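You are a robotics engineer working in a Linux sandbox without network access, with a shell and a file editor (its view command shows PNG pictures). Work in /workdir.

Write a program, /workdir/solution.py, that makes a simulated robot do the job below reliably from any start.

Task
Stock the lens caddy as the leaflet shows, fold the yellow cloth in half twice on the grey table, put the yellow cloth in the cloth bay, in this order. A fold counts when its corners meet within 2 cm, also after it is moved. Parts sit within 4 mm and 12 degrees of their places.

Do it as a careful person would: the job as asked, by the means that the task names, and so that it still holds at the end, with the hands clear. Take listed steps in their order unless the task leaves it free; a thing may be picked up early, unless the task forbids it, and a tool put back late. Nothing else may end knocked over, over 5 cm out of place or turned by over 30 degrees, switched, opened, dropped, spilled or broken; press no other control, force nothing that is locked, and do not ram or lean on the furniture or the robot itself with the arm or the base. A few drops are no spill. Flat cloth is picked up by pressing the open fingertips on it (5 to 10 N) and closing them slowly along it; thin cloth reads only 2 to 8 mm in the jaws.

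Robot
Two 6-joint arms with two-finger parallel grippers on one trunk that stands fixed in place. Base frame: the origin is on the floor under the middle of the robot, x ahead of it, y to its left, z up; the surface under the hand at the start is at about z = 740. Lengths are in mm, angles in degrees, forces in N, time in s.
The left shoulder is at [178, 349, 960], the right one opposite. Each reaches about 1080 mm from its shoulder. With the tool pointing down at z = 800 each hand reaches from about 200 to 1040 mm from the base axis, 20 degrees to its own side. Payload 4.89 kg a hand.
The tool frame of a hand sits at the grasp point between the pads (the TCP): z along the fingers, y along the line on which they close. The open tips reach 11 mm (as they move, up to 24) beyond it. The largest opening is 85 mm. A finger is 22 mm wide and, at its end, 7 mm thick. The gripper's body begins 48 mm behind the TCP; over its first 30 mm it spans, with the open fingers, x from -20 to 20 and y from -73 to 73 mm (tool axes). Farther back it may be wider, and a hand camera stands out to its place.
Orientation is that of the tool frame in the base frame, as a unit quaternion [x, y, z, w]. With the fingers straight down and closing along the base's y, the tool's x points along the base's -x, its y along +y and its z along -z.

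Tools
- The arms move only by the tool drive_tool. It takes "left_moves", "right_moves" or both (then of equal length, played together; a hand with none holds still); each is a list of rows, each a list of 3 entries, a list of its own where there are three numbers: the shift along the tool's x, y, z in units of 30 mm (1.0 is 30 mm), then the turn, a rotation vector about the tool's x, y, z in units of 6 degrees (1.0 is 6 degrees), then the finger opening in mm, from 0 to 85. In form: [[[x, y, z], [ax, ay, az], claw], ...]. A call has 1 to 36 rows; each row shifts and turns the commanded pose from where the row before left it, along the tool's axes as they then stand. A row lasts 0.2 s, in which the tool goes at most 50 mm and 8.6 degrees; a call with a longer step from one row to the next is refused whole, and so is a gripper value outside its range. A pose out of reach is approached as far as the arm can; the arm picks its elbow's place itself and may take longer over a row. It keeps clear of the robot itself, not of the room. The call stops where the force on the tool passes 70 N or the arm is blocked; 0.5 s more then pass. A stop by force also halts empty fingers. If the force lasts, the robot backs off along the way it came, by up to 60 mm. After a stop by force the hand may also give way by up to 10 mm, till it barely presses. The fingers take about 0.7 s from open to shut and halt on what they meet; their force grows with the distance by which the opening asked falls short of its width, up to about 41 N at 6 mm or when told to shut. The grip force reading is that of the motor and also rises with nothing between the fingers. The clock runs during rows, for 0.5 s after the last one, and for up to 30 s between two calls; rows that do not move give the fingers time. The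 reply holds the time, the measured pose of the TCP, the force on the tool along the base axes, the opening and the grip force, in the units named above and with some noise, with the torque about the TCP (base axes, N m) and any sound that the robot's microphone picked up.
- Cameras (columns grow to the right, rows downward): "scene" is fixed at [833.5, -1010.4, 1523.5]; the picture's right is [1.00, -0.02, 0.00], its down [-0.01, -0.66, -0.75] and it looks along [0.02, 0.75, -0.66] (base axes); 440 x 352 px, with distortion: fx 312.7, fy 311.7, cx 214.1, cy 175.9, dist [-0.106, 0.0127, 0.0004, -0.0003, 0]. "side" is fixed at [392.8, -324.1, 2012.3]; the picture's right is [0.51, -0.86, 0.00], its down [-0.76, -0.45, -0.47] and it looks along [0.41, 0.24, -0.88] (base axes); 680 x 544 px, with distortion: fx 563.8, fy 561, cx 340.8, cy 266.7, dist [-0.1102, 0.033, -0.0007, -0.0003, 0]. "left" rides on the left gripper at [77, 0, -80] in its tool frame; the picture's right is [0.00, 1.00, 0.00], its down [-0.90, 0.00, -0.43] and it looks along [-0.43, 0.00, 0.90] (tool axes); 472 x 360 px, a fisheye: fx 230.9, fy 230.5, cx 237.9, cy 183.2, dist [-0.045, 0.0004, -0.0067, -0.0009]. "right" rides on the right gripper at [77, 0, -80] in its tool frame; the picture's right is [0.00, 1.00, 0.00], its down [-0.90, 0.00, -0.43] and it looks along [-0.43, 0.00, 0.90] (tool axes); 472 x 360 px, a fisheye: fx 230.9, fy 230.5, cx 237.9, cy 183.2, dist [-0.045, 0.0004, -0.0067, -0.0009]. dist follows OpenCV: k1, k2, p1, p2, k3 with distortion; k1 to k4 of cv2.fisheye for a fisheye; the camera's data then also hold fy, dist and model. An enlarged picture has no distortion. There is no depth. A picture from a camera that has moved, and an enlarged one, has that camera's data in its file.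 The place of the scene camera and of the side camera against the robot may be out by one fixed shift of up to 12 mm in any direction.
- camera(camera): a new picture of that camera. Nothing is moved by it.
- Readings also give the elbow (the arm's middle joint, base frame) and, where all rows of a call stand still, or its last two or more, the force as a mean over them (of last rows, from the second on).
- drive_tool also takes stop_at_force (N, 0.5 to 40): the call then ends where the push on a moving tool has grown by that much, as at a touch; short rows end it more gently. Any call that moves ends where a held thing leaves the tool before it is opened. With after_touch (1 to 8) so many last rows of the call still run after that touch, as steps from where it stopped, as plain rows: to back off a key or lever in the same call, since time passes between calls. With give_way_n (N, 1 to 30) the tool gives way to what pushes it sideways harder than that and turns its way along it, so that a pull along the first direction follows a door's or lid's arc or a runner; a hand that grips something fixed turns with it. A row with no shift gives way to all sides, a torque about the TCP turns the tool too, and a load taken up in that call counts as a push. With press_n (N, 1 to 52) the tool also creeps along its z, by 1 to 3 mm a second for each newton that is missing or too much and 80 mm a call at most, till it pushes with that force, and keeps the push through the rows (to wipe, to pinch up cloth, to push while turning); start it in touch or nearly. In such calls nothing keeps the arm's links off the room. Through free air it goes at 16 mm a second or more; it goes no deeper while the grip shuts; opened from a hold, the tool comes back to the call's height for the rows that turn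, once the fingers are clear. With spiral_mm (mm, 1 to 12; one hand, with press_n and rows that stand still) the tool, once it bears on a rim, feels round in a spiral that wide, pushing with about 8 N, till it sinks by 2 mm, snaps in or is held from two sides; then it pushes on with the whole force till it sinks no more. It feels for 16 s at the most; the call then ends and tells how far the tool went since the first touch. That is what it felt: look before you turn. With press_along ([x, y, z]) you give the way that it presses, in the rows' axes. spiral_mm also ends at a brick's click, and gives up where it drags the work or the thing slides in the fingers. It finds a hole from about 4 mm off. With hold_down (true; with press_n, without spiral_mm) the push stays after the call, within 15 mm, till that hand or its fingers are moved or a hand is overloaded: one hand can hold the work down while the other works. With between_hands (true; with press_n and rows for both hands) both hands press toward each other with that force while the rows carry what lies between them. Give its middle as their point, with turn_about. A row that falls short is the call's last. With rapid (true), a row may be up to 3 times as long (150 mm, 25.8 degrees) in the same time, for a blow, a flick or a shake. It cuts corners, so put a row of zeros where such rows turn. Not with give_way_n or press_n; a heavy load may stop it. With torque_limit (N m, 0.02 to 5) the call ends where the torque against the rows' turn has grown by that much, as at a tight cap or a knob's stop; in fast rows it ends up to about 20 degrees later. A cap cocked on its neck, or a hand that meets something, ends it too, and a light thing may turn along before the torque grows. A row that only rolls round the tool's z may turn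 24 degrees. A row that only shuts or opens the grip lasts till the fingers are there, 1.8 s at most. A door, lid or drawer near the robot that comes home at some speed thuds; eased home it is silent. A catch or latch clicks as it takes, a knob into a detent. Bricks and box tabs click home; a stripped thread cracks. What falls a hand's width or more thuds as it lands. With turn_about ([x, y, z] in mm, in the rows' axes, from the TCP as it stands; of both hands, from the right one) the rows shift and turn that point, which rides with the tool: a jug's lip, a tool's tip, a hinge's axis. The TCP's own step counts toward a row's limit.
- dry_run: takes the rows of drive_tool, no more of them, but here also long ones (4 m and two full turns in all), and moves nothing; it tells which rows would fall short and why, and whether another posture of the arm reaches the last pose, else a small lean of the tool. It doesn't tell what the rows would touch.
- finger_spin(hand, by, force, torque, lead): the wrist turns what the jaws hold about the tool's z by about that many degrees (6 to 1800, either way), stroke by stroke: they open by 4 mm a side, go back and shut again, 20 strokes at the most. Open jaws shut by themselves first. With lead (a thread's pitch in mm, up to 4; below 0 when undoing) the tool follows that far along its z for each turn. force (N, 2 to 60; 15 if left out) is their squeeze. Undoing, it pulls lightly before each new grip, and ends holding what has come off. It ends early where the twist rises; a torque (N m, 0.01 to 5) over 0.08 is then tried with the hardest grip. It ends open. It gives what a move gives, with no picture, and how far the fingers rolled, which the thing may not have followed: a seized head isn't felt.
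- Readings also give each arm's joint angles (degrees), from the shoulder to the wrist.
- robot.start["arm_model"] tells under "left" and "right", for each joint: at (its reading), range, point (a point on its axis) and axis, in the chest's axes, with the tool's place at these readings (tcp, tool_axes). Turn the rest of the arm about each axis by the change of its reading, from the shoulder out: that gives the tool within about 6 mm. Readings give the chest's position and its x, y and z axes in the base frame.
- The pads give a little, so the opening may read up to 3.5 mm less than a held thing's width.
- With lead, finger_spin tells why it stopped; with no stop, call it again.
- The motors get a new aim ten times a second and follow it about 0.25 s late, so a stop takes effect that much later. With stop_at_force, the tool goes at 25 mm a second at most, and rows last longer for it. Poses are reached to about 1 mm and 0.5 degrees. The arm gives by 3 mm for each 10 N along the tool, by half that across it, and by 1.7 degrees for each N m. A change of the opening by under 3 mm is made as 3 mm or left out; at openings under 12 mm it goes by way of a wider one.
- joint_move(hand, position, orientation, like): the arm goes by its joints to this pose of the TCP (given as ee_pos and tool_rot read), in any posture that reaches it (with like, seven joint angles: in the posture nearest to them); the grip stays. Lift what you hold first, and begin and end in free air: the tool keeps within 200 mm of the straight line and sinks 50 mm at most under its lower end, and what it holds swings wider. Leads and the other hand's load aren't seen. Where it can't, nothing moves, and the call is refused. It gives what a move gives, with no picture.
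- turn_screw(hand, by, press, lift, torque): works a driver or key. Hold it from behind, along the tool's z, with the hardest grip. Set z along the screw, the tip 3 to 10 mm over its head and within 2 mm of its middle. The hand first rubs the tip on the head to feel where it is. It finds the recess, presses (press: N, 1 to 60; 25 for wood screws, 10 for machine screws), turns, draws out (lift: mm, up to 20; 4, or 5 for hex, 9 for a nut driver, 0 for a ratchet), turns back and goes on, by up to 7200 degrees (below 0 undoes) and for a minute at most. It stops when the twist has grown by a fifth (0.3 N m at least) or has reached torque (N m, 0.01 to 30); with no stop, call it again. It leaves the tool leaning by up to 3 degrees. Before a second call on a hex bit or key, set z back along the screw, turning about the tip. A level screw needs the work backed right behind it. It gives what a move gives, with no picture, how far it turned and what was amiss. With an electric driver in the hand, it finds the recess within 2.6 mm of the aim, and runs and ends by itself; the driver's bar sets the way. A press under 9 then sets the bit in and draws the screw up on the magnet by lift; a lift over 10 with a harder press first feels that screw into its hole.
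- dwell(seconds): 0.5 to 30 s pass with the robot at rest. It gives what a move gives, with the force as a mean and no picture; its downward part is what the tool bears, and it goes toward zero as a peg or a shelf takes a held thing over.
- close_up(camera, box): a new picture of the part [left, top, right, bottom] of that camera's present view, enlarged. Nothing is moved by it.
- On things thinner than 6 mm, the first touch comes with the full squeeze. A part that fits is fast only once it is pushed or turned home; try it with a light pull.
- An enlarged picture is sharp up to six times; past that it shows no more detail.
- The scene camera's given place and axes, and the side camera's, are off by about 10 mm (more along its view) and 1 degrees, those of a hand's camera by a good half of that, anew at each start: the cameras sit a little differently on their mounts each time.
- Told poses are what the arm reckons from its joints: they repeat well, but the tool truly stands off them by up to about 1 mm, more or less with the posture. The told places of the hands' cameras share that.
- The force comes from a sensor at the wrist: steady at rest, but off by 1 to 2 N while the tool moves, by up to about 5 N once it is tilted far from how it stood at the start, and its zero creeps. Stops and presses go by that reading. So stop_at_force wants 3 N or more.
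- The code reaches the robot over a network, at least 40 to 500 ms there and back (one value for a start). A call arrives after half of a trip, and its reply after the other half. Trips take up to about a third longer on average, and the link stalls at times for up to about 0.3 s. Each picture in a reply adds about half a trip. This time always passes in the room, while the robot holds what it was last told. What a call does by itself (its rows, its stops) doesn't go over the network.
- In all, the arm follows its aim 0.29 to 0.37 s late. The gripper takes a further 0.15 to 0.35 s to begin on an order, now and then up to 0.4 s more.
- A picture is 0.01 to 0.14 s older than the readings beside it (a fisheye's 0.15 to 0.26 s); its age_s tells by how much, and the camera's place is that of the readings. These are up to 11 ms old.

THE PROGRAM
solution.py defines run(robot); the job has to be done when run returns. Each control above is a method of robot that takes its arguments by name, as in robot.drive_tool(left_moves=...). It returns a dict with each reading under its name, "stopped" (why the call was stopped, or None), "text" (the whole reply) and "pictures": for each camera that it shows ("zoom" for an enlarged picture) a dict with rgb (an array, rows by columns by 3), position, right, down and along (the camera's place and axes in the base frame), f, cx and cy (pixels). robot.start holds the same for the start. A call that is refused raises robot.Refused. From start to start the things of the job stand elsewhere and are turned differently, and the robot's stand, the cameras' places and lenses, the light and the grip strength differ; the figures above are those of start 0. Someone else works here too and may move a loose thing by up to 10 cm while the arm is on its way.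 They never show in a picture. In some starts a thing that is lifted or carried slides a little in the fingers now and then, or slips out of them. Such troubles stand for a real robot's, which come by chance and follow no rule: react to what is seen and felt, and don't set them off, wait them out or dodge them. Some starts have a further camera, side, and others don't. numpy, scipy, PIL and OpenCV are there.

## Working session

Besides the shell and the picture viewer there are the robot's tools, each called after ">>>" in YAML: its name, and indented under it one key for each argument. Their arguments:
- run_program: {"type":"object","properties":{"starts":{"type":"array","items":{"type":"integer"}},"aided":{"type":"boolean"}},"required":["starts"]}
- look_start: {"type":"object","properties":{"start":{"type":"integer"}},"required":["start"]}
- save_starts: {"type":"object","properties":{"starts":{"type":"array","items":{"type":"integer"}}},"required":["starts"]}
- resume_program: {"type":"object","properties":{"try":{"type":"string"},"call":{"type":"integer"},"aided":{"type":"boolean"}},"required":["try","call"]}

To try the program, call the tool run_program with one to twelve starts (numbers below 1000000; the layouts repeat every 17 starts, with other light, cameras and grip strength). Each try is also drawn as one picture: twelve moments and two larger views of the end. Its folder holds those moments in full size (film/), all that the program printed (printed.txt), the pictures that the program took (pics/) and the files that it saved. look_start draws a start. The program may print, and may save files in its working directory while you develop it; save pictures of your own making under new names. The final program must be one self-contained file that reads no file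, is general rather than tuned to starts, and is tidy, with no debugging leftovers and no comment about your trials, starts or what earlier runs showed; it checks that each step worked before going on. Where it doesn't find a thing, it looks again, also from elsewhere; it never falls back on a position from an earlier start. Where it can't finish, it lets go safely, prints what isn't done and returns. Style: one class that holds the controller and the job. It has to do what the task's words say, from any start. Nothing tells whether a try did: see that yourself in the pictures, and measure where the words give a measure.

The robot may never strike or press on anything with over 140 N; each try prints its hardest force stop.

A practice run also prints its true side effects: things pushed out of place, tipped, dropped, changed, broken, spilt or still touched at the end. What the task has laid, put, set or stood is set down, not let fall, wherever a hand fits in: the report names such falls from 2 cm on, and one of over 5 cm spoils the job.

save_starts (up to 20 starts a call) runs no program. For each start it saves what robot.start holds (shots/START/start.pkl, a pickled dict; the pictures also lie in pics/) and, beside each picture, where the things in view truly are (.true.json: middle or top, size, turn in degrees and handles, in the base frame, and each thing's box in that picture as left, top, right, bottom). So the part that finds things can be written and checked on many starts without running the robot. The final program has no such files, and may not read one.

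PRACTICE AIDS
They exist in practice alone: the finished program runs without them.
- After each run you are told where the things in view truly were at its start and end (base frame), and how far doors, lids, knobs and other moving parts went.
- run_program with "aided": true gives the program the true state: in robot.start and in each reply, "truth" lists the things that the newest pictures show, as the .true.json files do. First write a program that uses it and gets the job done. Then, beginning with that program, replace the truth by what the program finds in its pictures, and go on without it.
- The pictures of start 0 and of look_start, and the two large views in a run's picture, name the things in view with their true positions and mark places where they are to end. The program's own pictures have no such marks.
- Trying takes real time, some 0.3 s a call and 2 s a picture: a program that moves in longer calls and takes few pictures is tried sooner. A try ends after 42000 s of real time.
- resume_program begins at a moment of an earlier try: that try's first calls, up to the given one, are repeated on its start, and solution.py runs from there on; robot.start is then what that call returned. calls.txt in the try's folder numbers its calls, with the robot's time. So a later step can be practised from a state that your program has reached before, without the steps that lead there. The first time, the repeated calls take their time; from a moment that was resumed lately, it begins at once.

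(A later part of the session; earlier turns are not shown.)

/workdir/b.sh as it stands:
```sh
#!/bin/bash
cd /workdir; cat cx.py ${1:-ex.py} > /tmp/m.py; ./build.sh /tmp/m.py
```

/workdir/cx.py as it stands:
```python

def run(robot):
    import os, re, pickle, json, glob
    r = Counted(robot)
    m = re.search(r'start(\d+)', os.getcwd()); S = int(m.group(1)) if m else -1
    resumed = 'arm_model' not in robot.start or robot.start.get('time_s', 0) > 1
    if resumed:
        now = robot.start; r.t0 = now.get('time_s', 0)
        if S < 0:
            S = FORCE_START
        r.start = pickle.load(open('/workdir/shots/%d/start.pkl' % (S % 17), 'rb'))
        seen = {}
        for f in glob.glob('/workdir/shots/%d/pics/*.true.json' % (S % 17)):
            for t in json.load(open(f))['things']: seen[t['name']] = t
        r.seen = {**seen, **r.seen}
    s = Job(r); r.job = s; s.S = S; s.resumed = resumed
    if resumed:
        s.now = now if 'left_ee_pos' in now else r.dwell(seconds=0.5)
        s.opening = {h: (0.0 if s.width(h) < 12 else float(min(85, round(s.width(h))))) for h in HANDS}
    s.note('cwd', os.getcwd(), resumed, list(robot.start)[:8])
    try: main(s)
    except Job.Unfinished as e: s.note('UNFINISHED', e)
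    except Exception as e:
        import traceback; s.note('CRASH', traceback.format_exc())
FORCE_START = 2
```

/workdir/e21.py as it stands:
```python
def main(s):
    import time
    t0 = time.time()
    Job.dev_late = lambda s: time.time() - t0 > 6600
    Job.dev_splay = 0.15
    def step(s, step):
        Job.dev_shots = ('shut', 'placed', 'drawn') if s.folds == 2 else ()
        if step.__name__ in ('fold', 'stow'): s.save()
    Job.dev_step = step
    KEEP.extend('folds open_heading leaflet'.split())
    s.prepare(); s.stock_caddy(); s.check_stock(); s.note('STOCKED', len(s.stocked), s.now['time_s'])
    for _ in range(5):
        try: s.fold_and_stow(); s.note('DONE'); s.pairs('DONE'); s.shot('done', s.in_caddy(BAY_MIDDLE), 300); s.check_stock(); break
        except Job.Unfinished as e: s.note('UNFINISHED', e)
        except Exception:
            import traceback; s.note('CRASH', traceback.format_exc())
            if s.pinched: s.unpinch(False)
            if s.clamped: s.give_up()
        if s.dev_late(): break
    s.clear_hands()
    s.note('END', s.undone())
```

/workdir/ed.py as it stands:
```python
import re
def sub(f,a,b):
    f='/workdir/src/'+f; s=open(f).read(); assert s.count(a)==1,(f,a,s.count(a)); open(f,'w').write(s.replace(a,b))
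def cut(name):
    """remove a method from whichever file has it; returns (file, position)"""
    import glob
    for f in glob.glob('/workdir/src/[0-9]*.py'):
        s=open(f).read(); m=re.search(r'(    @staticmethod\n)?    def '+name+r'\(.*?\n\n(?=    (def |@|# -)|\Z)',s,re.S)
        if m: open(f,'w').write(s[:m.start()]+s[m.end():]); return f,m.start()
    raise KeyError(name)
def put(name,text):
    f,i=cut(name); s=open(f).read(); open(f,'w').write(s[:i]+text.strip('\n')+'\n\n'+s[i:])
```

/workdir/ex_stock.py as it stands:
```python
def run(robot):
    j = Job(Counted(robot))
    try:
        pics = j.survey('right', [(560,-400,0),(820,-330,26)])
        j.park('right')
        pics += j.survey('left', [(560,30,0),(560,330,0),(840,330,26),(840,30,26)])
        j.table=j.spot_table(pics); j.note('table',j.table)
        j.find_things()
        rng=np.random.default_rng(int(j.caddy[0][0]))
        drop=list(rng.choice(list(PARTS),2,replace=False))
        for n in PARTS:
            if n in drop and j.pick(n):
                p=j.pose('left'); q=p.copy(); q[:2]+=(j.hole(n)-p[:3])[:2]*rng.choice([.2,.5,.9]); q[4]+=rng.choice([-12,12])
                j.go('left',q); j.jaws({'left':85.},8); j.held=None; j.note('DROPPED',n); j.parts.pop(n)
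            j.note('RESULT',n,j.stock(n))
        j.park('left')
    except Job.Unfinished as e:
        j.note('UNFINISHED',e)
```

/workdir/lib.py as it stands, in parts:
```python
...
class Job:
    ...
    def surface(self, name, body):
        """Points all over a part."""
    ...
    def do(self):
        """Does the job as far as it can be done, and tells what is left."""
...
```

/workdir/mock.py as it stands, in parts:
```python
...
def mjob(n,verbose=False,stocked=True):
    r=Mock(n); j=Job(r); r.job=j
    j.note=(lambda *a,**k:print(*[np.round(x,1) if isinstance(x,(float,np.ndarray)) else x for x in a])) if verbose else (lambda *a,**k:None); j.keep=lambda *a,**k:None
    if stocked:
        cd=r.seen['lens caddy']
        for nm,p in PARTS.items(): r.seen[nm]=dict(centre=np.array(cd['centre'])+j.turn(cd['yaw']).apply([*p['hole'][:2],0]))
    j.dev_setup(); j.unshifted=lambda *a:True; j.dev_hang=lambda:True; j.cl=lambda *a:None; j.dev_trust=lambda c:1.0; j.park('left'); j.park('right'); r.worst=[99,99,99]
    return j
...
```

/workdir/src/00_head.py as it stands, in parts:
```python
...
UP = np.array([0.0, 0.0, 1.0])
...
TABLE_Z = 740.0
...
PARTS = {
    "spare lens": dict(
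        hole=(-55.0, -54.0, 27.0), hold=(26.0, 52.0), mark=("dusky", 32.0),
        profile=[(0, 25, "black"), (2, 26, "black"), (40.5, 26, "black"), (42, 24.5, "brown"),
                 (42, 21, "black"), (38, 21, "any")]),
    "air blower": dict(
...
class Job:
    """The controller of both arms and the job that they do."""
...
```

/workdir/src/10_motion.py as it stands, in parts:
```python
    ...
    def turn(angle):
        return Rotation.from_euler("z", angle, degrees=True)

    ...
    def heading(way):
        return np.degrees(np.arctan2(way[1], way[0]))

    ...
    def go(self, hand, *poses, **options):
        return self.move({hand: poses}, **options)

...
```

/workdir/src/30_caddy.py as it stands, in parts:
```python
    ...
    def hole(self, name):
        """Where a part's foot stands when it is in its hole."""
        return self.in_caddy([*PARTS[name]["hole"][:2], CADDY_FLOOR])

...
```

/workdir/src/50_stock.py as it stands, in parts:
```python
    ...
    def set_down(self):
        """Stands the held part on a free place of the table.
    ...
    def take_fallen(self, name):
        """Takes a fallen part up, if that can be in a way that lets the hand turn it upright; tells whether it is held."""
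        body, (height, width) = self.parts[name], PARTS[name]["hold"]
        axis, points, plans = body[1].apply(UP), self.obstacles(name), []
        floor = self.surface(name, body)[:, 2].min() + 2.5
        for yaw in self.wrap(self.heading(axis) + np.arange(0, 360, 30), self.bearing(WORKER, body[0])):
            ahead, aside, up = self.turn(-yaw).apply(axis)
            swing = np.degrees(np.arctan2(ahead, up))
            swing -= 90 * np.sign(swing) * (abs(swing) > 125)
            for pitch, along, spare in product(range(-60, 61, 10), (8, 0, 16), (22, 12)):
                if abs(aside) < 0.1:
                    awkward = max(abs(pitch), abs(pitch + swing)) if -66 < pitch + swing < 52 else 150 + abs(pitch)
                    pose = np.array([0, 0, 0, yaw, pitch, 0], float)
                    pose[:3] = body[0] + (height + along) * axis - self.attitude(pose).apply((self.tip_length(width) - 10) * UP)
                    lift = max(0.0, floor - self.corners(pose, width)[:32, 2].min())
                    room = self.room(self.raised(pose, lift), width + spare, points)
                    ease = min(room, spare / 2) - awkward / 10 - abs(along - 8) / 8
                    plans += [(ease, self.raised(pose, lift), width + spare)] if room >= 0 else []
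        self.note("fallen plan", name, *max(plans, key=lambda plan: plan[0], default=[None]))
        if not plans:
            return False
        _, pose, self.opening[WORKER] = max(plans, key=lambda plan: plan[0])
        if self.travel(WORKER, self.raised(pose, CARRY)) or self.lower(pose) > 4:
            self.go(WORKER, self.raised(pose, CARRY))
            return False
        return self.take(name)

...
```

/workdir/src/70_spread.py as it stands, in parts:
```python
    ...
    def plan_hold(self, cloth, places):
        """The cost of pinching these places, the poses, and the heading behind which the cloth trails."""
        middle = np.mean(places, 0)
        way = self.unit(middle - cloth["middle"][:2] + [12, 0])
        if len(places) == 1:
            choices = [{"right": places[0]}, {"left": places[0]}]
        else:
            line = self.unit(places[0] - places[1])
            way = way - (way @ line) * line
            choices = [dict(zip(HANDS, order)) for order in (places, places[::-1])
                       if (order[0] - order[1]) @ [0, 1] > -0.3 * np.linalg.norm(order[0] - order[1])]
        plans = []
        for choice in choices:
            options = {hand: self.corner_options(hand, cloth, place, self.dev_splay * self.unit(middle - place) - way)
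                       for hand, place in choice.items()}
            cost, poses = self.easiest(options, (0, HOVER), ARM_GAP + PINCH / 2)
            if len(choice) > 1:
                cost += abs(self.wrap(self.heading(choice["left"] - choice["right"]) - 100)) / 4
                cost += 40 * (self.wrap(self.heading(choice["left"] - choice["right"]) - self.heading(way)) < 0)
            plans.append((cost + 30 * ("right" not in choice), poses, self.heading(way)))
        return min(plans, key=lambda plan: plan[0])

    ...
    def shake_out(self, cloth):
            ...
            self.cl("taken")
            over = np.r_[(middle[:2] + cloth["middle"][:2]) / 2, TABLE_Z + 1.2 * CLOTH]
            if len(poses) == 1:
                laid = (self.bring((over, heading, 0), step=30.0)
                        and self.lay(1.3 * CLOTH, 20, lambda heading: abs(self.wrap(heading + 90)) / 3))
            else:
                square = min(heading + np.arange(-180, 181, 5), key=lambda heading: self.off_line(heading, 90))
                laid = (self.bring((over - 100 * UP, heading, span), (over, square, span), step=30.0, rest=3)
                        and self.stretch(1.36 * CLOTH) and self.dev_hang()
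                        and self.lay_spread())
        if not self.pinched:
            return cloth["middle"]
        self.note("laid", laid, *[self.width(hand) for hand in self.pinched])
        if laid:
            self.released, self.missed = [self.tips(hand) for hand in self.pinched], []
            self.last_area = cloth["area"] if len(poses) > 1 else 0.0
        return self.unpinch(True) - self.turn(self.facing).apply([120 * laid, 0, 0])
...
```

```bash
cd /workdir && cat src/75_fold.py src/80_job.py; cat mock2.py
```

```text
    # ------------------------------------------------- folding it and stowing it

    def plan_fold(self, lane, width):
        """The cost of folding a cloth of this width at this y, and the rotation in which each hand clamps it."""
        span = width - 2 * INSET
        cost, poses = self.easiest({hand: self.clamp_options(hand, lane + SIDE[hand] * span / 2, [SIDE[hand]]) for hand in HANDS})
        if poses is None:
            return cost, None
        flats = {hand: self.attitude(pose) for hand, pose in poses.items()}
        farthest = self.stations(FOLD_DRAW, np.array([self.table[0][0], lane, TABLE_Z]))[-1]
        return cost + self.face_stance(flats, *farthest, span)[0] / 2, flats

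    def corner_ways(self, hand, heading):
        """The ways out of the cloth's corner on the robot's side and a hand's, if the cloth lies along a heading."""
        return self.turn(heading).apply([[-1, 0, 0], [0, SIDE[hand], 0]])

    def see_corner(self, hand, guess, heading):
        """That corner near a guess, as the hand's camera shows it; or None.

        Returns where on the table it appears, the cloth's points round it, and the camera's place.
        """
        ways = self.corner_ways(hand, heading)
        grid = np.r_[guess[:2], TABLE_Z + 2] + self.plane((-60, -80), (60, 50), 1.0, 0)[..., :2] @ ways
        picture = self.look(hand, grid[::20, ::20])
        mask = self.cloth_mask(picture, self.project(picture, grid), 300)
        self.keep("free", dict(p=picture, guess=guess, t=self.truth("yellow cloth")))
        if mask is None:
            return None
        reach = grid[mask] @ ways.sum(0)
        corner = grid[mask][reach >= reach.max() - 2].mean(0)
        self.note("free", picture=picture, marks=corner)
        return corner, grid[mask], picture["eye"]

    def tab_corners(self, cloth, side):
        """Where the corners of the side that stands out over the table's edge would be if they didn't droop.

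        The cloth's map and the hands' cameras show them from different directions. None if they can't be clamped.
        """
        edge, corners = self.table[0][0], []
        for hand, mapped in zip(HANDS, side):
            view = self.see_corner(hand, mapped, 0)
            if view is None:
                return None
            rays = np.array([np.r_[mapped, TABLE_Z + 2] - cloth["eye"], view[2] - view[0]])
            x, y, z = view[2] - np.linalg.lstsq(rays.T, view[2] - cloth["eye"], rcond=None)[0][1] * rays[1]
            corners.append([edge - 1 - np.sign(edge - x) * np.hypot(edge - x, z - TABLE_Z - 2), y, TABLE_Z])
            self.note("tab", hand, edge - x, z - TABLE_Z, y, mapped, view[0], "L", edge - corners[-1][0])
        corners = np.array(corners)
        return corners if np.abs([edge - TAB - 2 - corners[:, 0], side[:, 1] - corners[:, 1]]).max() < 11 else None

    def fold(self, cloth, side):
        """Folds the cloth, whose near side stands out over the table's edge, in half.

        It is lifted by that side's corners and its other half is drawn in over the edge, which smooths it.
        Returns the place near which it then lies.
        """
        def lanes(corners):
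            return {hand: corner[1] - SIDE[hand] * INSET for hand, corner in zip(HANDS, corners)}

        origin = np.array([self.table[0][0], side[:, 1].mean(), TABLE_Z])
        cost, flats = self.plan_fold(origin[1], np.ptp(side[:, 1]))
        self.note("fold", cost, side - [origin[0], 0], *[self.pose_of(hand, origin, flat)[3:] for hand, flat in (flats or {}).items()])
        corners = self.tab_corners(cloth, side) if flats and self.approach(flats, lanes(side)) else None
        if corners is None or not self.clamp(flats, lanes(corners)):
            return cloth["middle"]
        origin[1] = self.station[0][1]
        if not (self.carry(*self.stations(FOLD_HANG, origin), step=20.0, rest=5) and not self.dev_peek("hang")
                and self.carry(*self.stations(FOLD_DRAW, origin), step=18.0, rest=3)
                and self.bring_corners_together(corners - origin + [GAP, 0, 0])):
            return self.give_up()
        self.dev_peek("placed")
        self.open_heading = self.open_heading + self.station[1] if self.folds else 180.0
        self.folds, self.tries = self.folds + 1, 0
        self.unclamp(32)
        return self.station[0] + [50, 0, 0]

    def bring_corners_together(self, held):
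        """Lays the held corners, given from the middle between the fingertips, back on those that lie on the table.

        Those shift as the cloth bends over, so they are looked at anew on the way. Tells whether they lay well.
        """
        free = np.array([self.table[0][0] + TRAILING, self.station[0][1], TABLE_Z]) + held * [-1, 1, 0]
        # A cloth that is folded once has its own corners only on its open side.
        shares = 0.5 + self.folds * np.sign(np.sin(np.radians(self.open_heading))) * np.array([0.5, -0.5])
        for way, step, most in ((FOLD_BACK, 12.0, 13), (FOLD_DOWN, 5.0, 20), (FOLD_DOWN[-1:], 3.0, 20)):
            self.dev_peek("look")
            views = [self.see_corner(hand, guess, self.station[1]) for hand, guess in zip(HANDS, free)]
            if None in views:
                return False
            guesses, free = free, np.array([corner for corner, _, _ in views])
            heading = self.heading(free[0] - free[1]) - self.heading(held[0] - held[1])
            flaws = [self.bluntness(points, corner, self.corner_ways(hand, heading))
                     for hand, share, (corner, points, _) in zip(HANDS, shares, views) if share]
            flaws += [abs(np.linalg.norm(held[0] - held[1]) - np.linalg.norm(free[0] - free[1])), (free - guesses)[:, 0].max() - 9]
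            self.dev_free(free[:, :2], flaws, (free - guesses)[:, :2])
            meeting = shares @ (free - self.turn(heading).apply(held)) + [2 * self.folds, 0, 3 * self.folds - 2]
            if max(flaws) > most + 8 * self.slack() or not self.carry(*self.stations(way, meeting, heading), step=step, rest=3):
                return False
        return True

    def give_up(self):
        """Lays the clamped cloth down behind the table's edge, where there is most room; returns the place near which it then lies."""
        self.tries += 1
        self.note("GIVE UP", *[self.width(hand) for hand in self.clamped])
        way, plans = LAY_OUT if len(self.clamped) > 1 and self.holds_cloth() else SET_DOWN, []
        for lane in range(-300, 41, 40):
            stations = self.stations(way, np.array([self.table[0][0], lane, TABLE_Z]))
            room = self.leeway(stations[-1][0] + self.footprint((10, 140), (-150, 140))).min()
            costs = [min(cost, 300) for cost, _ in self.route(self.clamped, stations, self.span)]
            plans.append((np.mean(costs) + max(costs) / 2 + abs(lane - self.station[0][1]) / 30 + max(0, 20 - room), stations))
        for station in min(plans, key=lambda plan: plan[0])[1]:
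            self.carry(station, step=15.0)
        self.unclamp(0)
        return self.station[0] - [100, 0, 0]

    def misfit(self, cloth):
        """How far the cloth's outline is from that of a neatly folded one. Up to 1 it will do."""
        seen = 2 * np.linalg.norm(self.rectangle(cloth)[1:], axis=1)
        gaps = (seen.prod() - cloth["area"] * CLOTH ** 2) / seen.sum()
        self.note("misfit", seen, gaps, cloth["area"], np.percentile(cloth["height"][cloth["depth"] > 4], [5, 50, 95, 99]))
        sides, leeway, most = ([129.5, 258], [6, 12], 8) if self.folds == 1 else ([130, 131], [7.5, 8], 5)
        return max(*(np.abs(seen - sides) / leeway), gaps / most)

    def plan_stow(self, lane):
        """The cost of stowing the cloth that lies at this y, and how: the hand's rotation in the clamp, its y, and the stations.

        The cloth is held a little aside of its middle, towards its corners.
        """
        aside = 20 * np.sin(np.radians(self.open_heading))
        origin, plans = np.array([self.table[0][0], lane + aside, TABLE_Z]), []
        for hand in HANDS:
            for cost, pose, _ in islice(self.allowed(hand, self.clamp_options(hand, origin[1], (1, -1)), (0,)), 10):
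                flats = {hand: self.attitude(pose)}
                for way in self.caddy[1].apply(AROUND[[0, 1, 3]]):
                    middle = self.in_caddy(BAY_MIDDLE * [1, 1, 0]) + aside * np.cross(UP, way)
                    stations = self.stations(STOW_LIFT, origin) + self.stations(OVER_WALL, middle, self.wrap(self.heading(way), -30))
                    plans.append((cost + 3 * self.face_stance(flats, *stations[-1], 0)[0], flats, stations))
        best = np.inf, None, None, None
        for cost, flats, stations in sorted(plans, key=lambda plan: plan[0]):
            if cost < best[0] - 5:
                costs = [cost for cost, _ in self.route(flats, stations, 0)]
                best = min(best, (cost + np.mean(costs), flats, origin[1], stations), key=lambda plan: plan[0])
        return best

    def stow(self, cloth, side):
        """Takes the folded cloth by its open side, which stands out over the table's edge, and lays it into the bay.

        Returns the place near which it then lies.
        """
        self.check_room()
        cost, flats, lane, stations = self.plan_stow(side[:, 1].mean())
        self.note("stow", cost, lane, side - [self.table[0][0], 0], flats and [(h, self.pose_of(h, WORKPLACE, f)[3:]) for h, f in flats.items()], stations and stations[-1])
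        if flats is None or np.abs(self.table[0][0] - TAB - 2 - side[:, 0]).max() > 9:
            return cloth["middle"]
        lanes = dict.fromkeys(flats, lane)
        if not (self.approach(flats, lanes) and self.unshifted(*flats, cloth) and self.clamp(flats, lanes)):
            return cloth["middle"]
        if not (self.carry(*stations[:3], step=15.0, rest=3) and not self.dev_peek("hang")
                and self.carry(*stations[3:5], step=20.0, rest=3)):
            return self.give_up()
        self.dev_peek("wall")
        self.carry(*stations[5:], step=10.0, rest=2)
        self.dev_peek("placed")
        self.unclamp(14)
        return self.in_caddy(BAY_MIDDLE)

    def in_bay(self, cloth):
        """Whether the cloth lies on the bay's floor, within its walls."""
        outline = np.c_[cloth["outline"], np.full(len(cloth["outline"]), TABLE_Z)]
        local = self.caddy[1].inv().apply(outline - self.caddy[0]) - BAY_MIDDLE
        self.note("in bay", local[:, :2].min(0), local[:, :2].max(0))
        return (np.abs(local[:, :2]) < BAY_HALF + 2).all()

    # ----------------------------------------------------------------- the job

    def prepare(self):
        """Finds the table and the things on it, and how both hands' cameras sit."""
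        self.find_table()
        self.find_things()
        for _ in range(2):
            self.park(WORKER)
            if self.calibrate(OTHER[WORKER]):
                break
            self.park(OTHER[WORKER])
            self.find_things()
        self.park(OTHER[WORKER])

    def stock_caddy(self):
        """Puts every part into its hole, in the leaflet's order."""
        for name in PARTS:
            if name not in self.stocked:
                self.stock(name)

    def check_stock(self):
        """Looks, from one side after another, whether every part has stayed in its hole, and puts back what hasn't."""
        self.check_room()
        missing = list(PARTS)
        for turn in (0, 90, -90):
            if missing and self.go_see(self.in_caddy(FOAM_MIDDLE) + 20 * UP, 290, turn, 0):
                picture = self.look(WORKER, self.foam_corners()[:, None] + [0 * UP, 80 * UP])
                missing = [name for name in missing if not self.in_hole(name, picture)]
        self.note("doubtful", missing)
        for name in missing:
            if not self.check_seat(name):
                self.parts.pop(name, None)
        self.stock_caddy()

    def survey_room(self):
        """Brings the map of the table up to date; returns the place near which the cloth lies, or None."""
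        pictures = self.overview("right")
        self.leaflet = self.spot_leaflet(pictures)
        self.map_room()
        points = self.spot_cloth(pictures)
        return np.median(points, 0) if len(points) else None

    def check_room(self):
        """Makes sure that the caddy still stands where it did."""
        self.park(OTHER[WORKER])
        if not self.check_caddy():
            self.find_things()
        self.map_room()

    def slack(self):
        """By what share the demands on the cloth are eased, as the steps that are left run out."""
        return np.interp(len(self.steps), [MOST_STEPS / 2, MOST_STEPS], [0, 0.6])

    def side_to_take(self, cloth):
        """The side by which the cloth can be folded or stowed as it lies now; None if it has to be laid out anew."""
        sides = self.sides(cloth)
        if self.folds:
            fit = self.misfit(cloth) < 1 + self.slack() and not self.stowed
            return min((side for side in sides if fit and np.linalg.norm(side[0] - side[1]) < 0.75 * CLOTH), default=None,
                       key=lambda side: abs(self.heading(self.inward(cloth, side))) / 20 + (self.folds == 1) * self.curl(cloth, side))
        offered = self.steps[-1:] == [self.offer]
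        flaws = np.array([self.flaw(cloth, side) for side in sides]) * [0.7 if offered else 1, 1.2, 1.2, 1.2]
        fit = flaws.min() < 1 + self.slack() and cloth["area"] > 0.65
        return sides[0 if flaws[0] < 1 else flaws.argmin()] if fit else None

    def next_step(self, cloth):
        """The step that the cloth is ready for, and the side that it concerns."""
        side, edge = self.side_to_take(cloth), self.table[0][0]
        if side is not None and self.steps[-1:] == [self.offer] and (side[:, 0] < edge).all():
            return self.stow if self.folds == 2 else self.fold, side
        if side is None or self.tries >= MOST_TRIES:
            return (self.shake_out,)
        return self.draw_in if cloth["outline"][:, 0].min() < edge + 2 else self.offer, side

    def fold_and_stow(self):
        """Folds the cloth twice and puts it into the bay, laying it out anew whenever a step has turned out badly."""
        self.find_edge()
        near = self.survey_room()
        while len(self.steps) < MOST_STEPS and not self.dev_late():
            cloth = self.find_cloth(near)
            self.pairs("folds %d" % self.folds)
            self.stowed = self.ground(cloth["middle"]) > TABLE_Z
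            if self.stowed and self.folds == 2 and self.in_bay(cloth) and self.misfit(cloth) < 1.25 + self.slack():
                return
            step, *side = self.next_step(cloth)
            self.steps.append(step)
            self.tries += 1
            self.note("STEP", step.__name__, len(self.steps), cloth["area"])
            self.dev_step(step)
            near = step(cloth, *side)
        raise self.Unfinished("the cloth could not be folded neatly")

    def clear_hands(self):
        """Sets down whatever the hands still hold, and draws them back."""
        if self.held:
            self.set_down()
        if self.pinched:
            self.unpinch(False)
        if self.clamped:
            self.give_up()
        self.assemble({})

    def undone(self):
        """What is missing from the job."""
        missing = [f"the {name} is not in its hole" for name in PARTS if name not in self.stocked]
        missing += ["the cloth is not folded twice"] * (self.folds < 2)
        return missing + ["the cloth is not in its bay"] * (not self.stowed)

    def do(self):
        """Does the job as far as it can be done, and tells what is left."""
        for steps in ((self.prepare, self.stock_caddy, self.check_stock, self.fold_and_stow, self.check_stock),
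                      (self.clear_hands,)):
            try:
                for step in steps:
                    step()
            except (self.Unfinished, self.robot.Refused) as trouble:
                print("Stopped:", trouble)
                self.note("UNFINISHED", trouble)
        print("Not done: " + "; ".join(self.undone()) if self.undone() else "The job is done.")

from mock import *
for n in map(int,sys.argv[2:]):
    j=mjob(n,sys.argv[1]=='v',sys.argv[1]!='u'); j.robot.loud=sys.argv[1]=='l'; t=time.time(); out=[]; j.dev_peek=lambda *a:None; j.check_room=lambda:None; j.dev_side=lambda *a:None; j.dev_free=lambda *a:None
    j.table[0][0]-=4.7; e=j.table[0][0]
    def rep(tag): out.append('%s w%s'%(tag,np.array(j.robot.worst).astype(int))); j.robot.worst=[99,99,99]
    def ft(f): return [(h[0],*j.pose_of(h,np.array([e,0,0]),r)[3:].round().astype(int).tolist()) for h,r in f.items()]
    rect=lambda x0,x1,y,w:np.array([[x0,y+w/2],[x0,y-w/2],[x1,y-w/2],[x1,y+w/2]])
    car=j.carry
    def carry(*a,**k):
        ok=car(*a,**k)
        if not ok: out.append('FAIL%s'%(np.r_[a[-1]]-[e,0,740,0,0]).astype(int))
        return ok
    j.carry=carry
    j.tab_corners=lambda c,side:np.c_[side,[740,740]]
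    def seer(turn,dy):
        mem={}
        def see(h,g,hd):
            if h not in mem: mem[h]=np.r_[g[:2],742]+[-SIDE[h]*turn,dy,0]
            return mem[h],mem[h][None],None
        return see
    q=rect(e+25,e+275,-260,250); y=j.offer(synth(j,q),q[:2])[1]; rep('offer %d'%y)
    j.see_corner=lambda *a:None
    q=rect(e-18,e+232,y,250); j.fold(synth(j,q),q[:2]); rep('giveup')
    q=rect(e-10,e+240,y,250); j.draw_in(synth(j,q),q[:2]); rep('in')
    q=rect(e+35,e+285,y,250); y=j.offer(synth(j,q),q[[3,2]])[1]; rep('turn %d'%y)
    j.see_corner=seer(6,5)
    q=rect(e-18,e+232,y,250); c,f=j.plan_fold(y,250); j.fold(synth(j,q),q[:2]); rep('fold%d c%d'%(j.folds,c))
    k=n%2; q=rect(e+35,e+160,y,250); y=j.offer(synth(j,q),q[[[0,3],[1,2]][k]])[1]; rep('offer %d'%y)
    j.see_corner=seer(10*(-1)**(n//2),-22*(-1)**(n//2))
    q=rect(e-18,e+232,y,125); c,f=j.plan_fold(y,125); j.fold(synth(j,q),q[:2]); rep('fold%d c%d oh%d'%(j.folds,c,j.open_heading))
    q=rect(e+35,e+160,y,125); t1=time.time(); y=j.offer(synth(j,q),q[:2])[1]; rep('offer %d'%y)
    q=rect(e-18,e+107,y,125); t1=time.time(); c,f,_,st=j.plan_stow(y); t1=time.time()-t1; j.stow(synth(j,q),q[:2]); rep('stow c%d %s h%d %ds'%(min(c,999),f and ft(f),st[-1][1] if st else 999,t1))
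    print(n,j.table[0].astype(int),'cpu %d sim %d'%(time.time()-t,j.now['time_s']),*out,sep='|',flush=True)
```

```bash
cd /workdir && ./b.sh e21.py && (python3 mock2.py q 0 5 & python3 mock2.py q 9 12; wait) 2>&1 | tail -20; cat mock.py | head -80
```

```text
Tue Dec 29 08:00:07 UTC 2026
0|[ 602 -640]|cpu 13 sim 288|offer -260 w[99 99 99]|giveup w[99 -2 -4]|in w[99 53 -1]|turn -260 w[99 99 99]|fold1 c0 w[99 99 11]|offer -259 w[99 89 99]|fold2 c8 oh279 w[43 99  0]|offer -259 w[52 99 99]|stow c17 [('l', 97, 7, -42)] h-106 1s w[29  5  4]
9|[ 452 -790]|cpu 14 sim 316|offer -220 w[99 99 99]|giveup w[49 -4 -1]|in w[51 44 50]|turn -220 w[99 69 42]|fold1 c31 w[49 55 -1]|offer -160 w[46 40 33]|fold2 c30 oh99 w[43 62  7]|offer -160 w[47 59 19]|stow c10 [('l', -90, 0, 38)] h98 1s w[99  3  1]
5|[ 552 -740]|cpu 11 sim 288|offer -260 w[99 99 99]|giveup w[98 -2 -1]|in w[96 53 -1]|turn -260 w[99 99 99]|fold1 c0 w[99 99 22]|offer -260 w[99 93 60]|fold2 c8 oh99 w[43 99 26]|offer -260 w[52 99 68]|stow c13 [('l', 90, 0, -38)] h-86 1s w[99  2  0]
12|[ 552 -790]|cpu 14 sim 283|offer -260 w[99 99 99]|giveup w[89 -3 -1]|in w[91 53 -1]|turn -260 w[99 99 99]|fold1 c0 w[99 99 22]|offer -259 w[99 99 60]|fold2 c8 oh279 w[43 99 26]|offer -259 w[52 99 68]|stow c17 [('l', -90, 0, 38)] h34 1s w[78  2  0]
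from devlib import *
import json, time
class Mock:
    Refused=Exception
    def __init__(s,n):
        s.start=dict(pickle.load(open(f'/workdir/shots/{n%17}/start.pkl','rb'))); T={}
        for f in glob.glob(f'/workdir/shots/{n%17}/pics/*.true.json'):
            t=json.load(open(f)); t=t if isinstance(t,list) else t.get('things',t)
            for x in t: T[x['name']]=x
        s.seen=T; s.now=dict(s.start); s.calls=0; s.job=None; s.worst=[99,99,99]
    def drive_tool(s,**k):
        s.calls+=1; now=dict(s.now,stopped=None,text='')
        n=len(k.get('left_moves') or k['right_moves']); assert 1<=n<=36
        for i in range(n):
            for h in HANDS:
                if h+'_moves' in k:
                    assert len(k[h+'_moves'])==n
                    d,a,g=k[h+'_moves'][i]; assert np.linalg.norm(d)*30<=50*(1+2*k.get('rapid',0)) and np.linalg.norm(a)*6<=8.6,(d,a)
                    R=Rotation.from_quat(now[h+'_tool_rot']); now[h+'_ee_pos']=now[h+'_ee_pos']+R.apply(np.array(d)*30.); now[h+'_tool_rot']=(R*Rotation.from_rotvec(np.array(a)*6.,degrees=True)).as_quat(); now[h+'_gripper_width']=max(g,1.5)
            j=s.job; P={h:j.pose_of(h,now[h+'_ee_pos'],Rotation.from_quat(now[h+'_tool_rot'])) for h in HANDS}; B={h:j.limbs(h,P[h]) for h in HANDS}
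            s.worst=np.minimum(s.worst,[j.apart(*B.values()),min(j.apart(b,j.clutter) for b in B.values()),min(j.spare_reach(h,P[h]) for h in HANDS)])
            if getattr(s,'loud',0) and (j.apart(*B.values())<12 or min(j.apart(b,j.clutter) for b in B.values())<-4 or min(j.spare_reach(h,P[h]) for h in HANDS)<-20):
                import traceback; print('  BAD',[f.name for f in traceback.extract_stack()[1:-3]],i,'/',n,int(j.apart(*B.values())),[int(j.apart(b,j.clutter)) for b in B.values()],[int(j.spare_reach(h,P[h])) for h in HANDS],*[p.round().astype(int) for p in P.values()])
            now['time_s']+=.2
            if k.get('stop_at_force')==3.5 and np.linalg.norm(now['left_ee_pos']-now['right_ee_pos'])>225: now['stopped']='force'; break
        now['time_s']+=.8; s.now=now; return now
def mjob(n,verbose=False,stocked=True):
    r=Mock(n); j=Job(r); r.job=j
    j.note=(lambda *a,**k:print(*[np.round(x,1) if isinstance(x,(float,np.ndarray)) else x for x in a])) if verbose else (lambda *a,**k:None); j.keep=lambda *a,**k:None
    if stocked:
        cd=r.seen['lens caddy']
        for nm,p in PARTS.items(): r.seen[nm]=dict(centre=np.array(cd['centre'])+j.turn(cd['yaw']).apply([*p['hole'][:2],0]))
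    j.dev_setup(); j.unshifted=lambda *a:True; j.dev_hang=lambda:True; j.cl=lambda *a:None; j.dev_trust=lambda c:1.0; j.park('left'); j.park('right'); r.worst=[99,99,99]
    return j
def synth(j,poly):
    poly=np.array(poly,float)[:,:2]; mid=np.r_[poly.mean(0),742.]; g=j.plane(mid-280,mid+280,1.,742)
    m=np.zeros(g.shape[:2],np.uint8); cv2.fillPoly(m,[np.round(poly-g[0,0,:2])[:,::-1].astype(np.int32)],1); m=m>0
    o=np.concatenate([np.linspace(a,b,int(np.linalg.norm(a-b)),endpoint=False) for a,b in zip(poly,np.roll(poly,-1,0))])
    return dict(origin=g[0,0,:2],depth=ndimage.distance_transform_edt(m)-ndimage.distance_transform_edt(~m),rough=0.*m,height=0.*m,grid=g,outline=o,middle=g[m].mean(0),area=m.sum()/62500,whole=True)

def spy(j):
    u=j.unpinch
    def f(*a): j.last=(j.hold(),j.facing); return u(*a)
    j.unpinch=f
def laid(j,pts):
    (m,sp),h=j.last; return m[:2]+j.turn(h).apply(np.c_[pts,np.zeros(len(pts))])[:,:2]
if __name__=='__main__':
  for n in map(int,sys.argv[2:]):
    j=mjob(n,sys.argv[1]=='v',sys.argv[1]!='u'); spy(j); j.robot.loud=sys.argv[1]=='l'; t=time.time(); out=[]
    def rep(tag): (m,sp),h=j.last; out.append('%s %s h%d w%s'%(tag,m[:2].astype(int),h,np.array(j.robot.worst).astype(int))); j.robot.worst=[99,99,99]
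    c=np.array(j.robot.seen['yellow cloth']['centre'])[:2]
    j.shake_out(synth(j,c+[[0,-120],[35,-80],[35,40],[0,110],[-35,40],[-35,-80]])); rep('a')
    j.shake_out(synth(j,laid(j,[[15,125],[-235,125],[-235,-125],[-100,-125],[15,-60]]))); rep('b')
    cl=synth(j,laid(j,[[15,125],[-235,125],[-235,-125],[15,-125]])); assert j.flaw(cl)<4
    for k in range(4):
        cs=j.quadrangle(cl); cost,poses,h=j.plan_hold(cl,[cs[k-1],cs[k]]); out.append('e%d:%d'%(h,min(cost,999)))
    j.shake_out(synth(j,laid(j,[[0,125],[-235,125],[-235,-125],[-20,-125],[0,-105]]))); rep('edge')
    cl=synth(j,laid(j,[[15,135],[-235,125],[-235,-125],[15,-115]]))
    j.true_up(cl); rep('iron')
    j.fold_across(cl); rep('f%d'%j.folds); cl=synth(j,laid(j,[[10,125],[-115,125],[-115,-125],[10,-125]]))
    j.fold_again(cl); rep('f%d s%d'%(j.folds,j.open_side))
    cl=synth(j,laid(j,[[10,62],[-115,62],[-115,-62],[10,-62]]))
    j.stow(cl); rep('stow %d'%np.linalg.norm(j.last[0][0]-j.in_caddy(BAY_MIDDLE))); cl=synth(j,laid(j,[[10,60],[-110,60],[-110,-60],[10,-60]])); assert j.in_bay(cl)
    j.last_area=1.0; j.shake_out(cl); rep('out')
    print(n,j.table[0].astype(int),'cpu %d sim %d'%(time.time()-t,j.now['time_s']),*out,sep='|',flush=True)
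```

```bash
cd /workdir && python3 - <<'E'
from ed import *
sub('70_spread.py','self.dev_splay * self.unit','0.15 * self.unit')
E
cat > strip.py <<'E'
import ast, glob, re, sys
src = ''.join(open(f).read() for f in sorted(glob.glob('/workdir/src/[0-9]*.py')))
src = re.sub(r'.*# DEV\n', '', src)
for a in (' and not self.dev_peek("hang")', ' and self.dev_hang()', ' and not self.dev_late()'):
    src = src.replace(a, '')
def isdev(n):
    if isinstance(n, ast.Expr) and isinstance(n.value, ast.Call) and isinstance(n.value.func, ast.Attribute):
        f = n.value.func
        return isinstance(f.value, ast.Name) and f.value.id == 'self' and (f.attr in ('note', 'cl', 'keep', 'pairs') or f.attr.startswith('dev_'))
    return isinstance(n, (ast.For, ast.If)) and not n.orelse and all(map(isdev, n.body))
drop = set()
for n in ast.walk(ast.parse(src)):
    if isdev(n): drop |= set(range(n.lineno, n.end_lineno + 1))
src = ''.join(l for i, l in enumerate(src.splitlines(True), 1) if i not in drop)
src = src.rstrip('\n') + '\n\n\ndef run(robot):\n    Job(robot).do()\n'
open('/workdir/final.py', 'w').write(src)
tree = ast.parse(src)
names = [n.id for n in ast.walk(tree) if isinstance(n, ast.Name) and isinstance(n.ctx, ast.Load)]
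attrs = [n.attr for n in ast.walk(tree) if isinstance(n, ast.Attribute) and isinstance(n.ctx, ast.Load)]
cls = [n for n in tree.body if isinstance(n, ast.ClassDef)][0]
for n in tree.body:
    if isinstance(n, ast.Assign):
        for t in ast.walk(n.targets[0]):
            if isinstance(t, ast.Name) and t.id not in names: print('unused constant', t.id)
    if isinstance(n, ast.ImportFrom):
        for a in n.names:
            if a.name not in names: print('unused import', a.name)
methods = {n.name for n in cls.body if isinstance(n, (ast.FunctionDef, ast.ClassDef))}
stored = {n.attr for n in ast.walk(cls) if isinstance(n, ast.Attribute) and isinstance(n.ctx, ast.Store)}
for m in methods | stored:
    if m not in attrs and m != '__init__': print('unused member', m)
for n in ast.walk(cls):
    if isinstance(n, ast.Attribute) and isinstance(n.value, ast.Name) and n.value.id == 'self' and n.attr not in methods | stored: print('UNDEFINED', n.attr, n.lineno)
for f in cls.body:
    if isinstance(f, ast.FunctionDef):
        ld = {n.id for n in ast.walk(f) if isinstance(n, ast.Name) and isinstance(n.ctx, ast.Load)}
        st = {n.id for n in ast.walk(f) if isinstance(n, ast.Name) and isinstance(n.ctx, ast.Store)} | {a.arg for a in f.args.args}
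        for v in st - ld - {'_'}: print('unused local', f.name, v)
L = src.splitlines()
print(len(L), 'lines;', sum(len(l) > 120 for l in L), 'over 120; longest', max(map(len, L)))
E
python3 strip.py
```

```text
unused member ridge_options
unused local rectangle self
unused local fold cost
unused local stow cost
2450 lines; 58 over 120; longest 135
```

```bash
cd /workdir && python3 - <<'E'
from ed import *
cut('ridge_options')
E
./b.sh e21.py; cat > t80.py <<'E'
from mock import *
j=mjob(73,True,True)
j.caddy=(np.array([845.,165,740]),j.turn(-86))
j.stocked=set(PARTS)-{'inspection torch'}
j.parts={n:(j.hole(n),Rotation.identity()) for n in j.stocked}
ax=np.array([0.95,0.3,-0.1]); ax/=np.linalg.norm(ax)
rot=Rotation.from_euler('ZY',[j.heading(ax),np.degrees(np.arccos(ax[2]))],degrees=True)
j.parts['inspection torch']=(np.array([767.2,19.5,751.6]),rot)
j.clutter=np.zeros((0,4))
j.lower=lambda pose,step=5.0:(j.go('left',pose),0)[1]
j.fit_held=lambda p:None
j.look=lambda *a:None
j.holds=lambda:j.held is not None
try:
    print(j.take_fallen('inspection torch'))
    j.set_down()
    print(j.parts['inspection torch'][0], j.parts['inspection torch'][1].apply(UP), j.slant)
    print(j.take_fallen('inspection torch'))
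    j.set_down()
    print(j.parts['inspection torch'][0], j.parts['inspection torch'][1].apply(UP), j.slant)
except Exception:
    import traceback; traceback.print_exc()
E
python3 t80.py
```

```text
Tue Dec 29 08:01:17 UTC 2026
fallen plan inspection torch None
False
[767.2  19.5 751.6] [ 0.95  0.3  -0.1 ] 0.0
fallen plan inspection torch None
False
[767.2  19.5 751.6] [ 0.95  0.3  -0.1 ] 0.0
```

```bash
cd /workdir && grep -E "fallen" runs/047_start73/log.txt | cut -c1-170 | head -40; grep -h "fallen plan" runs/04*/log.txt | grep None | wc -l;  grep -l "fallen plan.*None" runs/04*/log.txt
```

```text
  776  334.1 c165  fallen? lens fluid bottle 0.50 [604.1,306.5,756.0] [0.2,1.0,0.0]
  816  350.0 c171 n037 fallen lens fluid bottle 0.57 [605.7,308.4,756.9] [0.2,1.0,-0.0]
  816  350.0 c171 n038 fallen lens fluid bottle 0.57 [605.7,308.4,756.9] [0.2,1.0,-0.0]
  816  350.0 c171 n039 fallen lens fluid bottle 0.57 [605.7,308.4,756.9] [0.2,1.0,-0.0]
  817  350.0 c171  fallen plan lens fluid bottle 6.00 [613.8,355.6,765.6,80.3,-50.0,0.0] 54.00
 1477  633.3 c301  fallen? lens brush 0.51 [541.1,261.9,749.1] [0.8,0.6,0.0]
 1518  651.4 c307 n093 fallen lens brush 0.42 [542.8,262.3,750.7] [0.7,0.7,-0.0]
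 1518  651.4 c307 n094 fallen lens brush 0.42 [542.8,262.3,750.7] [0.7,0.7,-0.0]
 1518  651.4 c307 n095 fallen lens brush 0.42 [542.8,262.3,750.7] [0.7,0.7,-0.0]
 1518  651.4 c307  fallen plan lens brush 6.00 [575.8,295.2,765.8,45.0,-50.0,0.0] 40.00
 1961  830.3 c390  fallen? inspection torch 0.45 [759.2,15.3,751.0] [0.9,0.3,0.0]
 2004  845.2 c396 n115 fallen inspection torch 0.59 [767.2,19.5,751.6] [1.0,0.3,-0.1]
 2004  845.2 c396 n116 fallen inspection torch 0.59 [767.2,19.5,751.6] [1.0,0.3,-0.1]
 2004  845.2 c396 n117 fallen inspection torch 0.59 [767.2,19.5,751.6] [1.0,0.3,-0.1]
 2004  845.2 c396  fallen plan inspection torch None
 2114  890.7 c417  fallen? inspection torch 0.45 [759.2,15.3,751.0] [0.9,0.3,0.0]
 2156  906.7 c423 n126 fallen inspection torch 0.64 [767.1,19.2,751.2] [1.0,0.3,-0.1]
 2156  906.7 c423 n127 fallen inspection torch 0.64 [767.1,19.2,751.2] [1.0,0.3,-0.1]
 2156  906.7 c423 n128 fallen inspection torch 0.64 [767.1,19.2,751.2] [1.0,0.3,-0.1]
 2156  906.7 c423  fallen plan inspection torch None
 2232  938.8 c438  fallen? inspection torch 0.48 [759.2,15.3,751.0] [0.9,0.3,0.0]
 2270  953.6 c444 n131 fallen inspection torch 0.65 [767.0,19.2,751.4] [1.0,0.3,-0.1]
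 2270  953.6 c444 n132 fallen inspection torch 0.65 [767.0,19.2,751.4] [1.0,0.3,-0.1]
 2270  953.6 c444 n133 fallen inspection torch 0.65 [767.0,19.2,751.4] [1.0,0.3,-0.1]
 2270  953.6 c444  fallen plan inspection torch None
 2366  998.6 c465  fallen? inspection torch 0.45 [759.2,15.3,751.0] [0.9,0.3,0.0]
 2406 1014.7 c471 n142 fallen inspection torch 0.65 [767.2,19.3,751.4] [1.0,0.3,-0.1]
 2406 1014.7 c471 n143 fallen inspection torch 0.65 [767.2,19.3,751.4] [1.0,0.3,-0.1]
 2406 1014.7 c471 n144 fallen inspection torch 0.65 [767.2,19.3,751.4] [1.0,0.3,-0.1]
 2406 1014.7 c471  fallen plan inspection torch None
 2502 1060.3 c492  fallen? inspection torch 0.46 [759.2,15.3,751.0] [0.9,0.3,0.0]
 2541 1076.4 c498 n153 fallen inspection torch 0.63 [767.2,19.5,751.4] [1.0,0.3,-0.1]
 2541 1076.4 c498 n154 fallen inspection torch 0.63 [767.2,19.5,751.4] [1.0,0.3,-0.1]
 2541 1076.4 c498 n155 fallen inspection torch 0.63 [767.2,19.5,751.4] [1.0,0.3,-0.1]
 2541 1076.4 c498  fallen plan inspection torch None
 2606 1108.1 c513  fallen? inspection torch 0.47 [759.2,15.3,751.0] [0.9,0.3,0.0]
 2640 1122.8 c519 n158 fallen inspection torch 0.61 [767.1,19.4,751.3] [1.0,0.3,-0.1]
 2640 1122.8 c519 n159 fallen inspection torch 0.61 [767.1,19.4,751.3] [1.0,0.3,-0.1]
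 2640 1122.8 c519 n160 fallen inspection torch 0.61 [767.1,19.4,751.3] [1.0,0.3,-0.1]
 2640 1122.8 c519  fallen plan inspection torch None
24
runs/042_start47/log.txt
runs/047_start73/log.txt
```

```bash
cd /workdir && grep -E "fallen|caddy" runs/042_start47/log.txt | cut -c1-170 | sed -n 1,60p | grep -v " n[0-9]* caddy" | head -20; grep -E " caddy " runs/042_start47/log.txt | tail -1; python3 - <<'E'
from ed import *
sub('50_stock.py','floor = self.surface(name, body)[:, 2].min() + 2.5','floor = max(TABLE_Z, self.surface(name, body)[:, 2].min()) + 2.5')
E
./b.sh e21.py; python3 t80.py
```

```text
   76   35.7 c25  spot caddy 1.31
  303  146.7 c84  spot caddy 1.32
  599  277.2 c158  spot caddy 1.32
  648  298.5 c170  fallen? air blower 0.35 [794.0,196.0,744.0] [0.0,0.0,1.0]
  682  311.6 c176 n039 fallen air blower 0.53 [792.1,203.8,751.6] [0.2,-0.3,0.9]
  682  311.6 c176 n040 fallen air blower 0.53 [792.1,203.8,751.6] [0.2,-0.3,0.9]
  682  311.6 c176 n041 fallen air blower 0.53 [792.1,203.8,751.6] [0.2,-0.3,0.9]
  682  311.6 c176  fallen plan air blower 9.81 [802.5,191.5,798.4,-49.9,-10.0,0.0] 61.00
  831  368.3 c202  spot caddy 1.35
  884  389.9 c214  fallen? air blower 0.61 [843.9,10.9,759.5] [0.9,-0.3,0.0]
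  920  404.0 c220 n051 fallen air blower 0.60 [843.9,9.9,760.0] [1.0,-0.3,-0.0]
  920  404.0 c220 n052 fallen air blower 0.60 [843.9,9.9,760.0] [1.0,-0.3,-0.0]
  920  404.0 c220 n053 fallen air blower 0.60 [843.9,9.9,760.0] [1.0,-0.3,-0.0]
  920  404.0 c220  fallen plan air blower None
  976  428.5 c233  spot caddy 1.35
 1028  450.2 c245  fallen? air blower 0.61 [843.9,10.9,759.5] [0.9,-0.3,0.0]
 1066  464.3 c251 n061 fallen air blower 0.59 [844.1,9.7,759.5] [1.0,-0.3,-0.0]
 1066  464.3 c251 n062 fallen air blower 0.59 [844.1,9.7,759.5] [1.0,-0.3,-0.0]
 1066  464.3 c251 n063 fallen air blower 0.59 [844.1,9.7,759.5] [1.0,-0.3,-0.0]
 1067  464.3 c251  fallen plan air blower None
 1999  847.1 c461 n142 caddy 1.00 [848.5,214.5,740.0] -85.83
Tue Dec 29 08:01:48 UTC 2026
fallen plan inspection torch -15.0 [816.5  35.1 766.4  17.5   0.    0. ] 39.0
grip inspection torch 11.5 0.0 [0.0, 0.0, 0.0]
True
set down inspection torch [807. -30. 739.] 90.0 [782.8  13.8 758.9 119.    5.7   0. ]
[807. -30. 739.] [-0.48  0.87  0.  ] 140.0
fallen plan inspection torch -4.0 [781.8  15.5 766.4 119.    0.    0. ] 39.0
grip inspection torch 11.5 0.0 [0.0, 0.0, 0.0]
True
set down inspection torch [787. -30. 739.] 90.0 [762.2  15.7 766.4 118.5   0.    0. ]
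[787. -30. 739.] [-0.48  0.88  0.  ] 140.0
```

```bash
cd /workdir && for f in runs/04[0-7]*/log.txt; do grep -E "fallen plan|grip |LOST|seated" $f | grep -A1 "fallen plan" | grep -v '^--' | awk -v f=$f '{print substr(f,6,12), $0}' | cut -c1-150 | grep -v None; done | awk '{$2="";$3="";$4="";print}' | head -120
```

```text
042_start34/    fallen plan wipes tin 6.04 [927.0,460.9,765.7,20.3,40.0,0.0] 53.00
042_start34/    grip wipes tin 30.80 21.00 [1.2, -3.1, 0.5]
042_start34/    fallen plan wipes tin 5.65 [886.2,442.3,765.6,111.1,40.0,0.0] 53.00
042_start34/    grip wipes tin 29.20 21.00 [0.9, -2.3, 0.0]
042_start37/    fallen plan air blower 9.90 [840.1,262.5,798.2,-4.4,-10.0,0.0] 61.00
042_start37/    grip air blower 35.90 8.10 [0.3, 0.9, 2.8]
042_start47/    fallen plan air blower 9.81 [802.5,191.5,798.4,-49.9,-10.0,0.0] 61.00
042_start47/    grip air blower 36.40 6.30 [0.5, 0.6, 0.2]
042_start47/    grip wipes tin 30.50 16.80 [0.1, 0.3, 0.4]
043_start38/    fallen plan spare lens 9.00 [652.7,248.0,793.1,-77.3,-20.0,0.0] 74.00
043_start38/    grip spare lens 53.10 24.60 [-0.2, 1.4, -1.8]
043_start47/    fallen plan inspection torch 6.00 [587.5,199.8,765.7,-77.3,-50.0,0.0] 39.00
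043_start47/    grip inspection torch 16.80 17.20 [1.6, 2.1, -0.2]
046_start62/    fallen plan spare lens 9.33 [883.5,109.2,795.0,-18.9,0.0,0.0] 74.00
046_start62/    grip spare lens 52.50 16.10 [-0.2, 0.0, 0.6]
046_start65/    fallen plan lens brush 6.02 [788.7,321.2,768.2,-15.7,40.0,0.0] 40.00
046_start65/    grip lens brush 18.00 16.80 [0.6, -0.8, 0.4]
047_start73/    fallen plan lens fluid bottle 6.00 [613.8,355.6,765.6,80.3,-50.0,0.0] 54.00
047_start73/    grip lens fluid bottle 31.70 9.80 [-1.3, -1.7, 1.6]
047_start73/    fallen plan lens brush 6.00 [575.8,295.2,765.8,45.0,-50.0,0.0] 40.00
047_start73/    grip lens brush 17.60 20.30 [-1.6, -0.8, 1.1]
047_start75/    fallen plan wipes tin 3.96 [614.4,284.8,767.3,115.6,-40.0,0.0] 53.00
047_start75/    grip wipes tin 30.70 20.80 [-1.2, -2.2, 2.3]
047_start80/    fallen plan inspection torch 9.00 [671.0,92.0,813.9,-167.9,-20.0,0.0] 39.00
047_start80/    grip inspection torch 16.80 16.60 [-0.8, -0.4, 3.1]
047_start80/    fallen plan inspection torch 6.00 [590.4,94.3,766.7,111.6,-50.0,0.0] 39.00
047_start80/    grip inspection torch 16.80 16.10 [-1.3, -1.9, -0.1]
```

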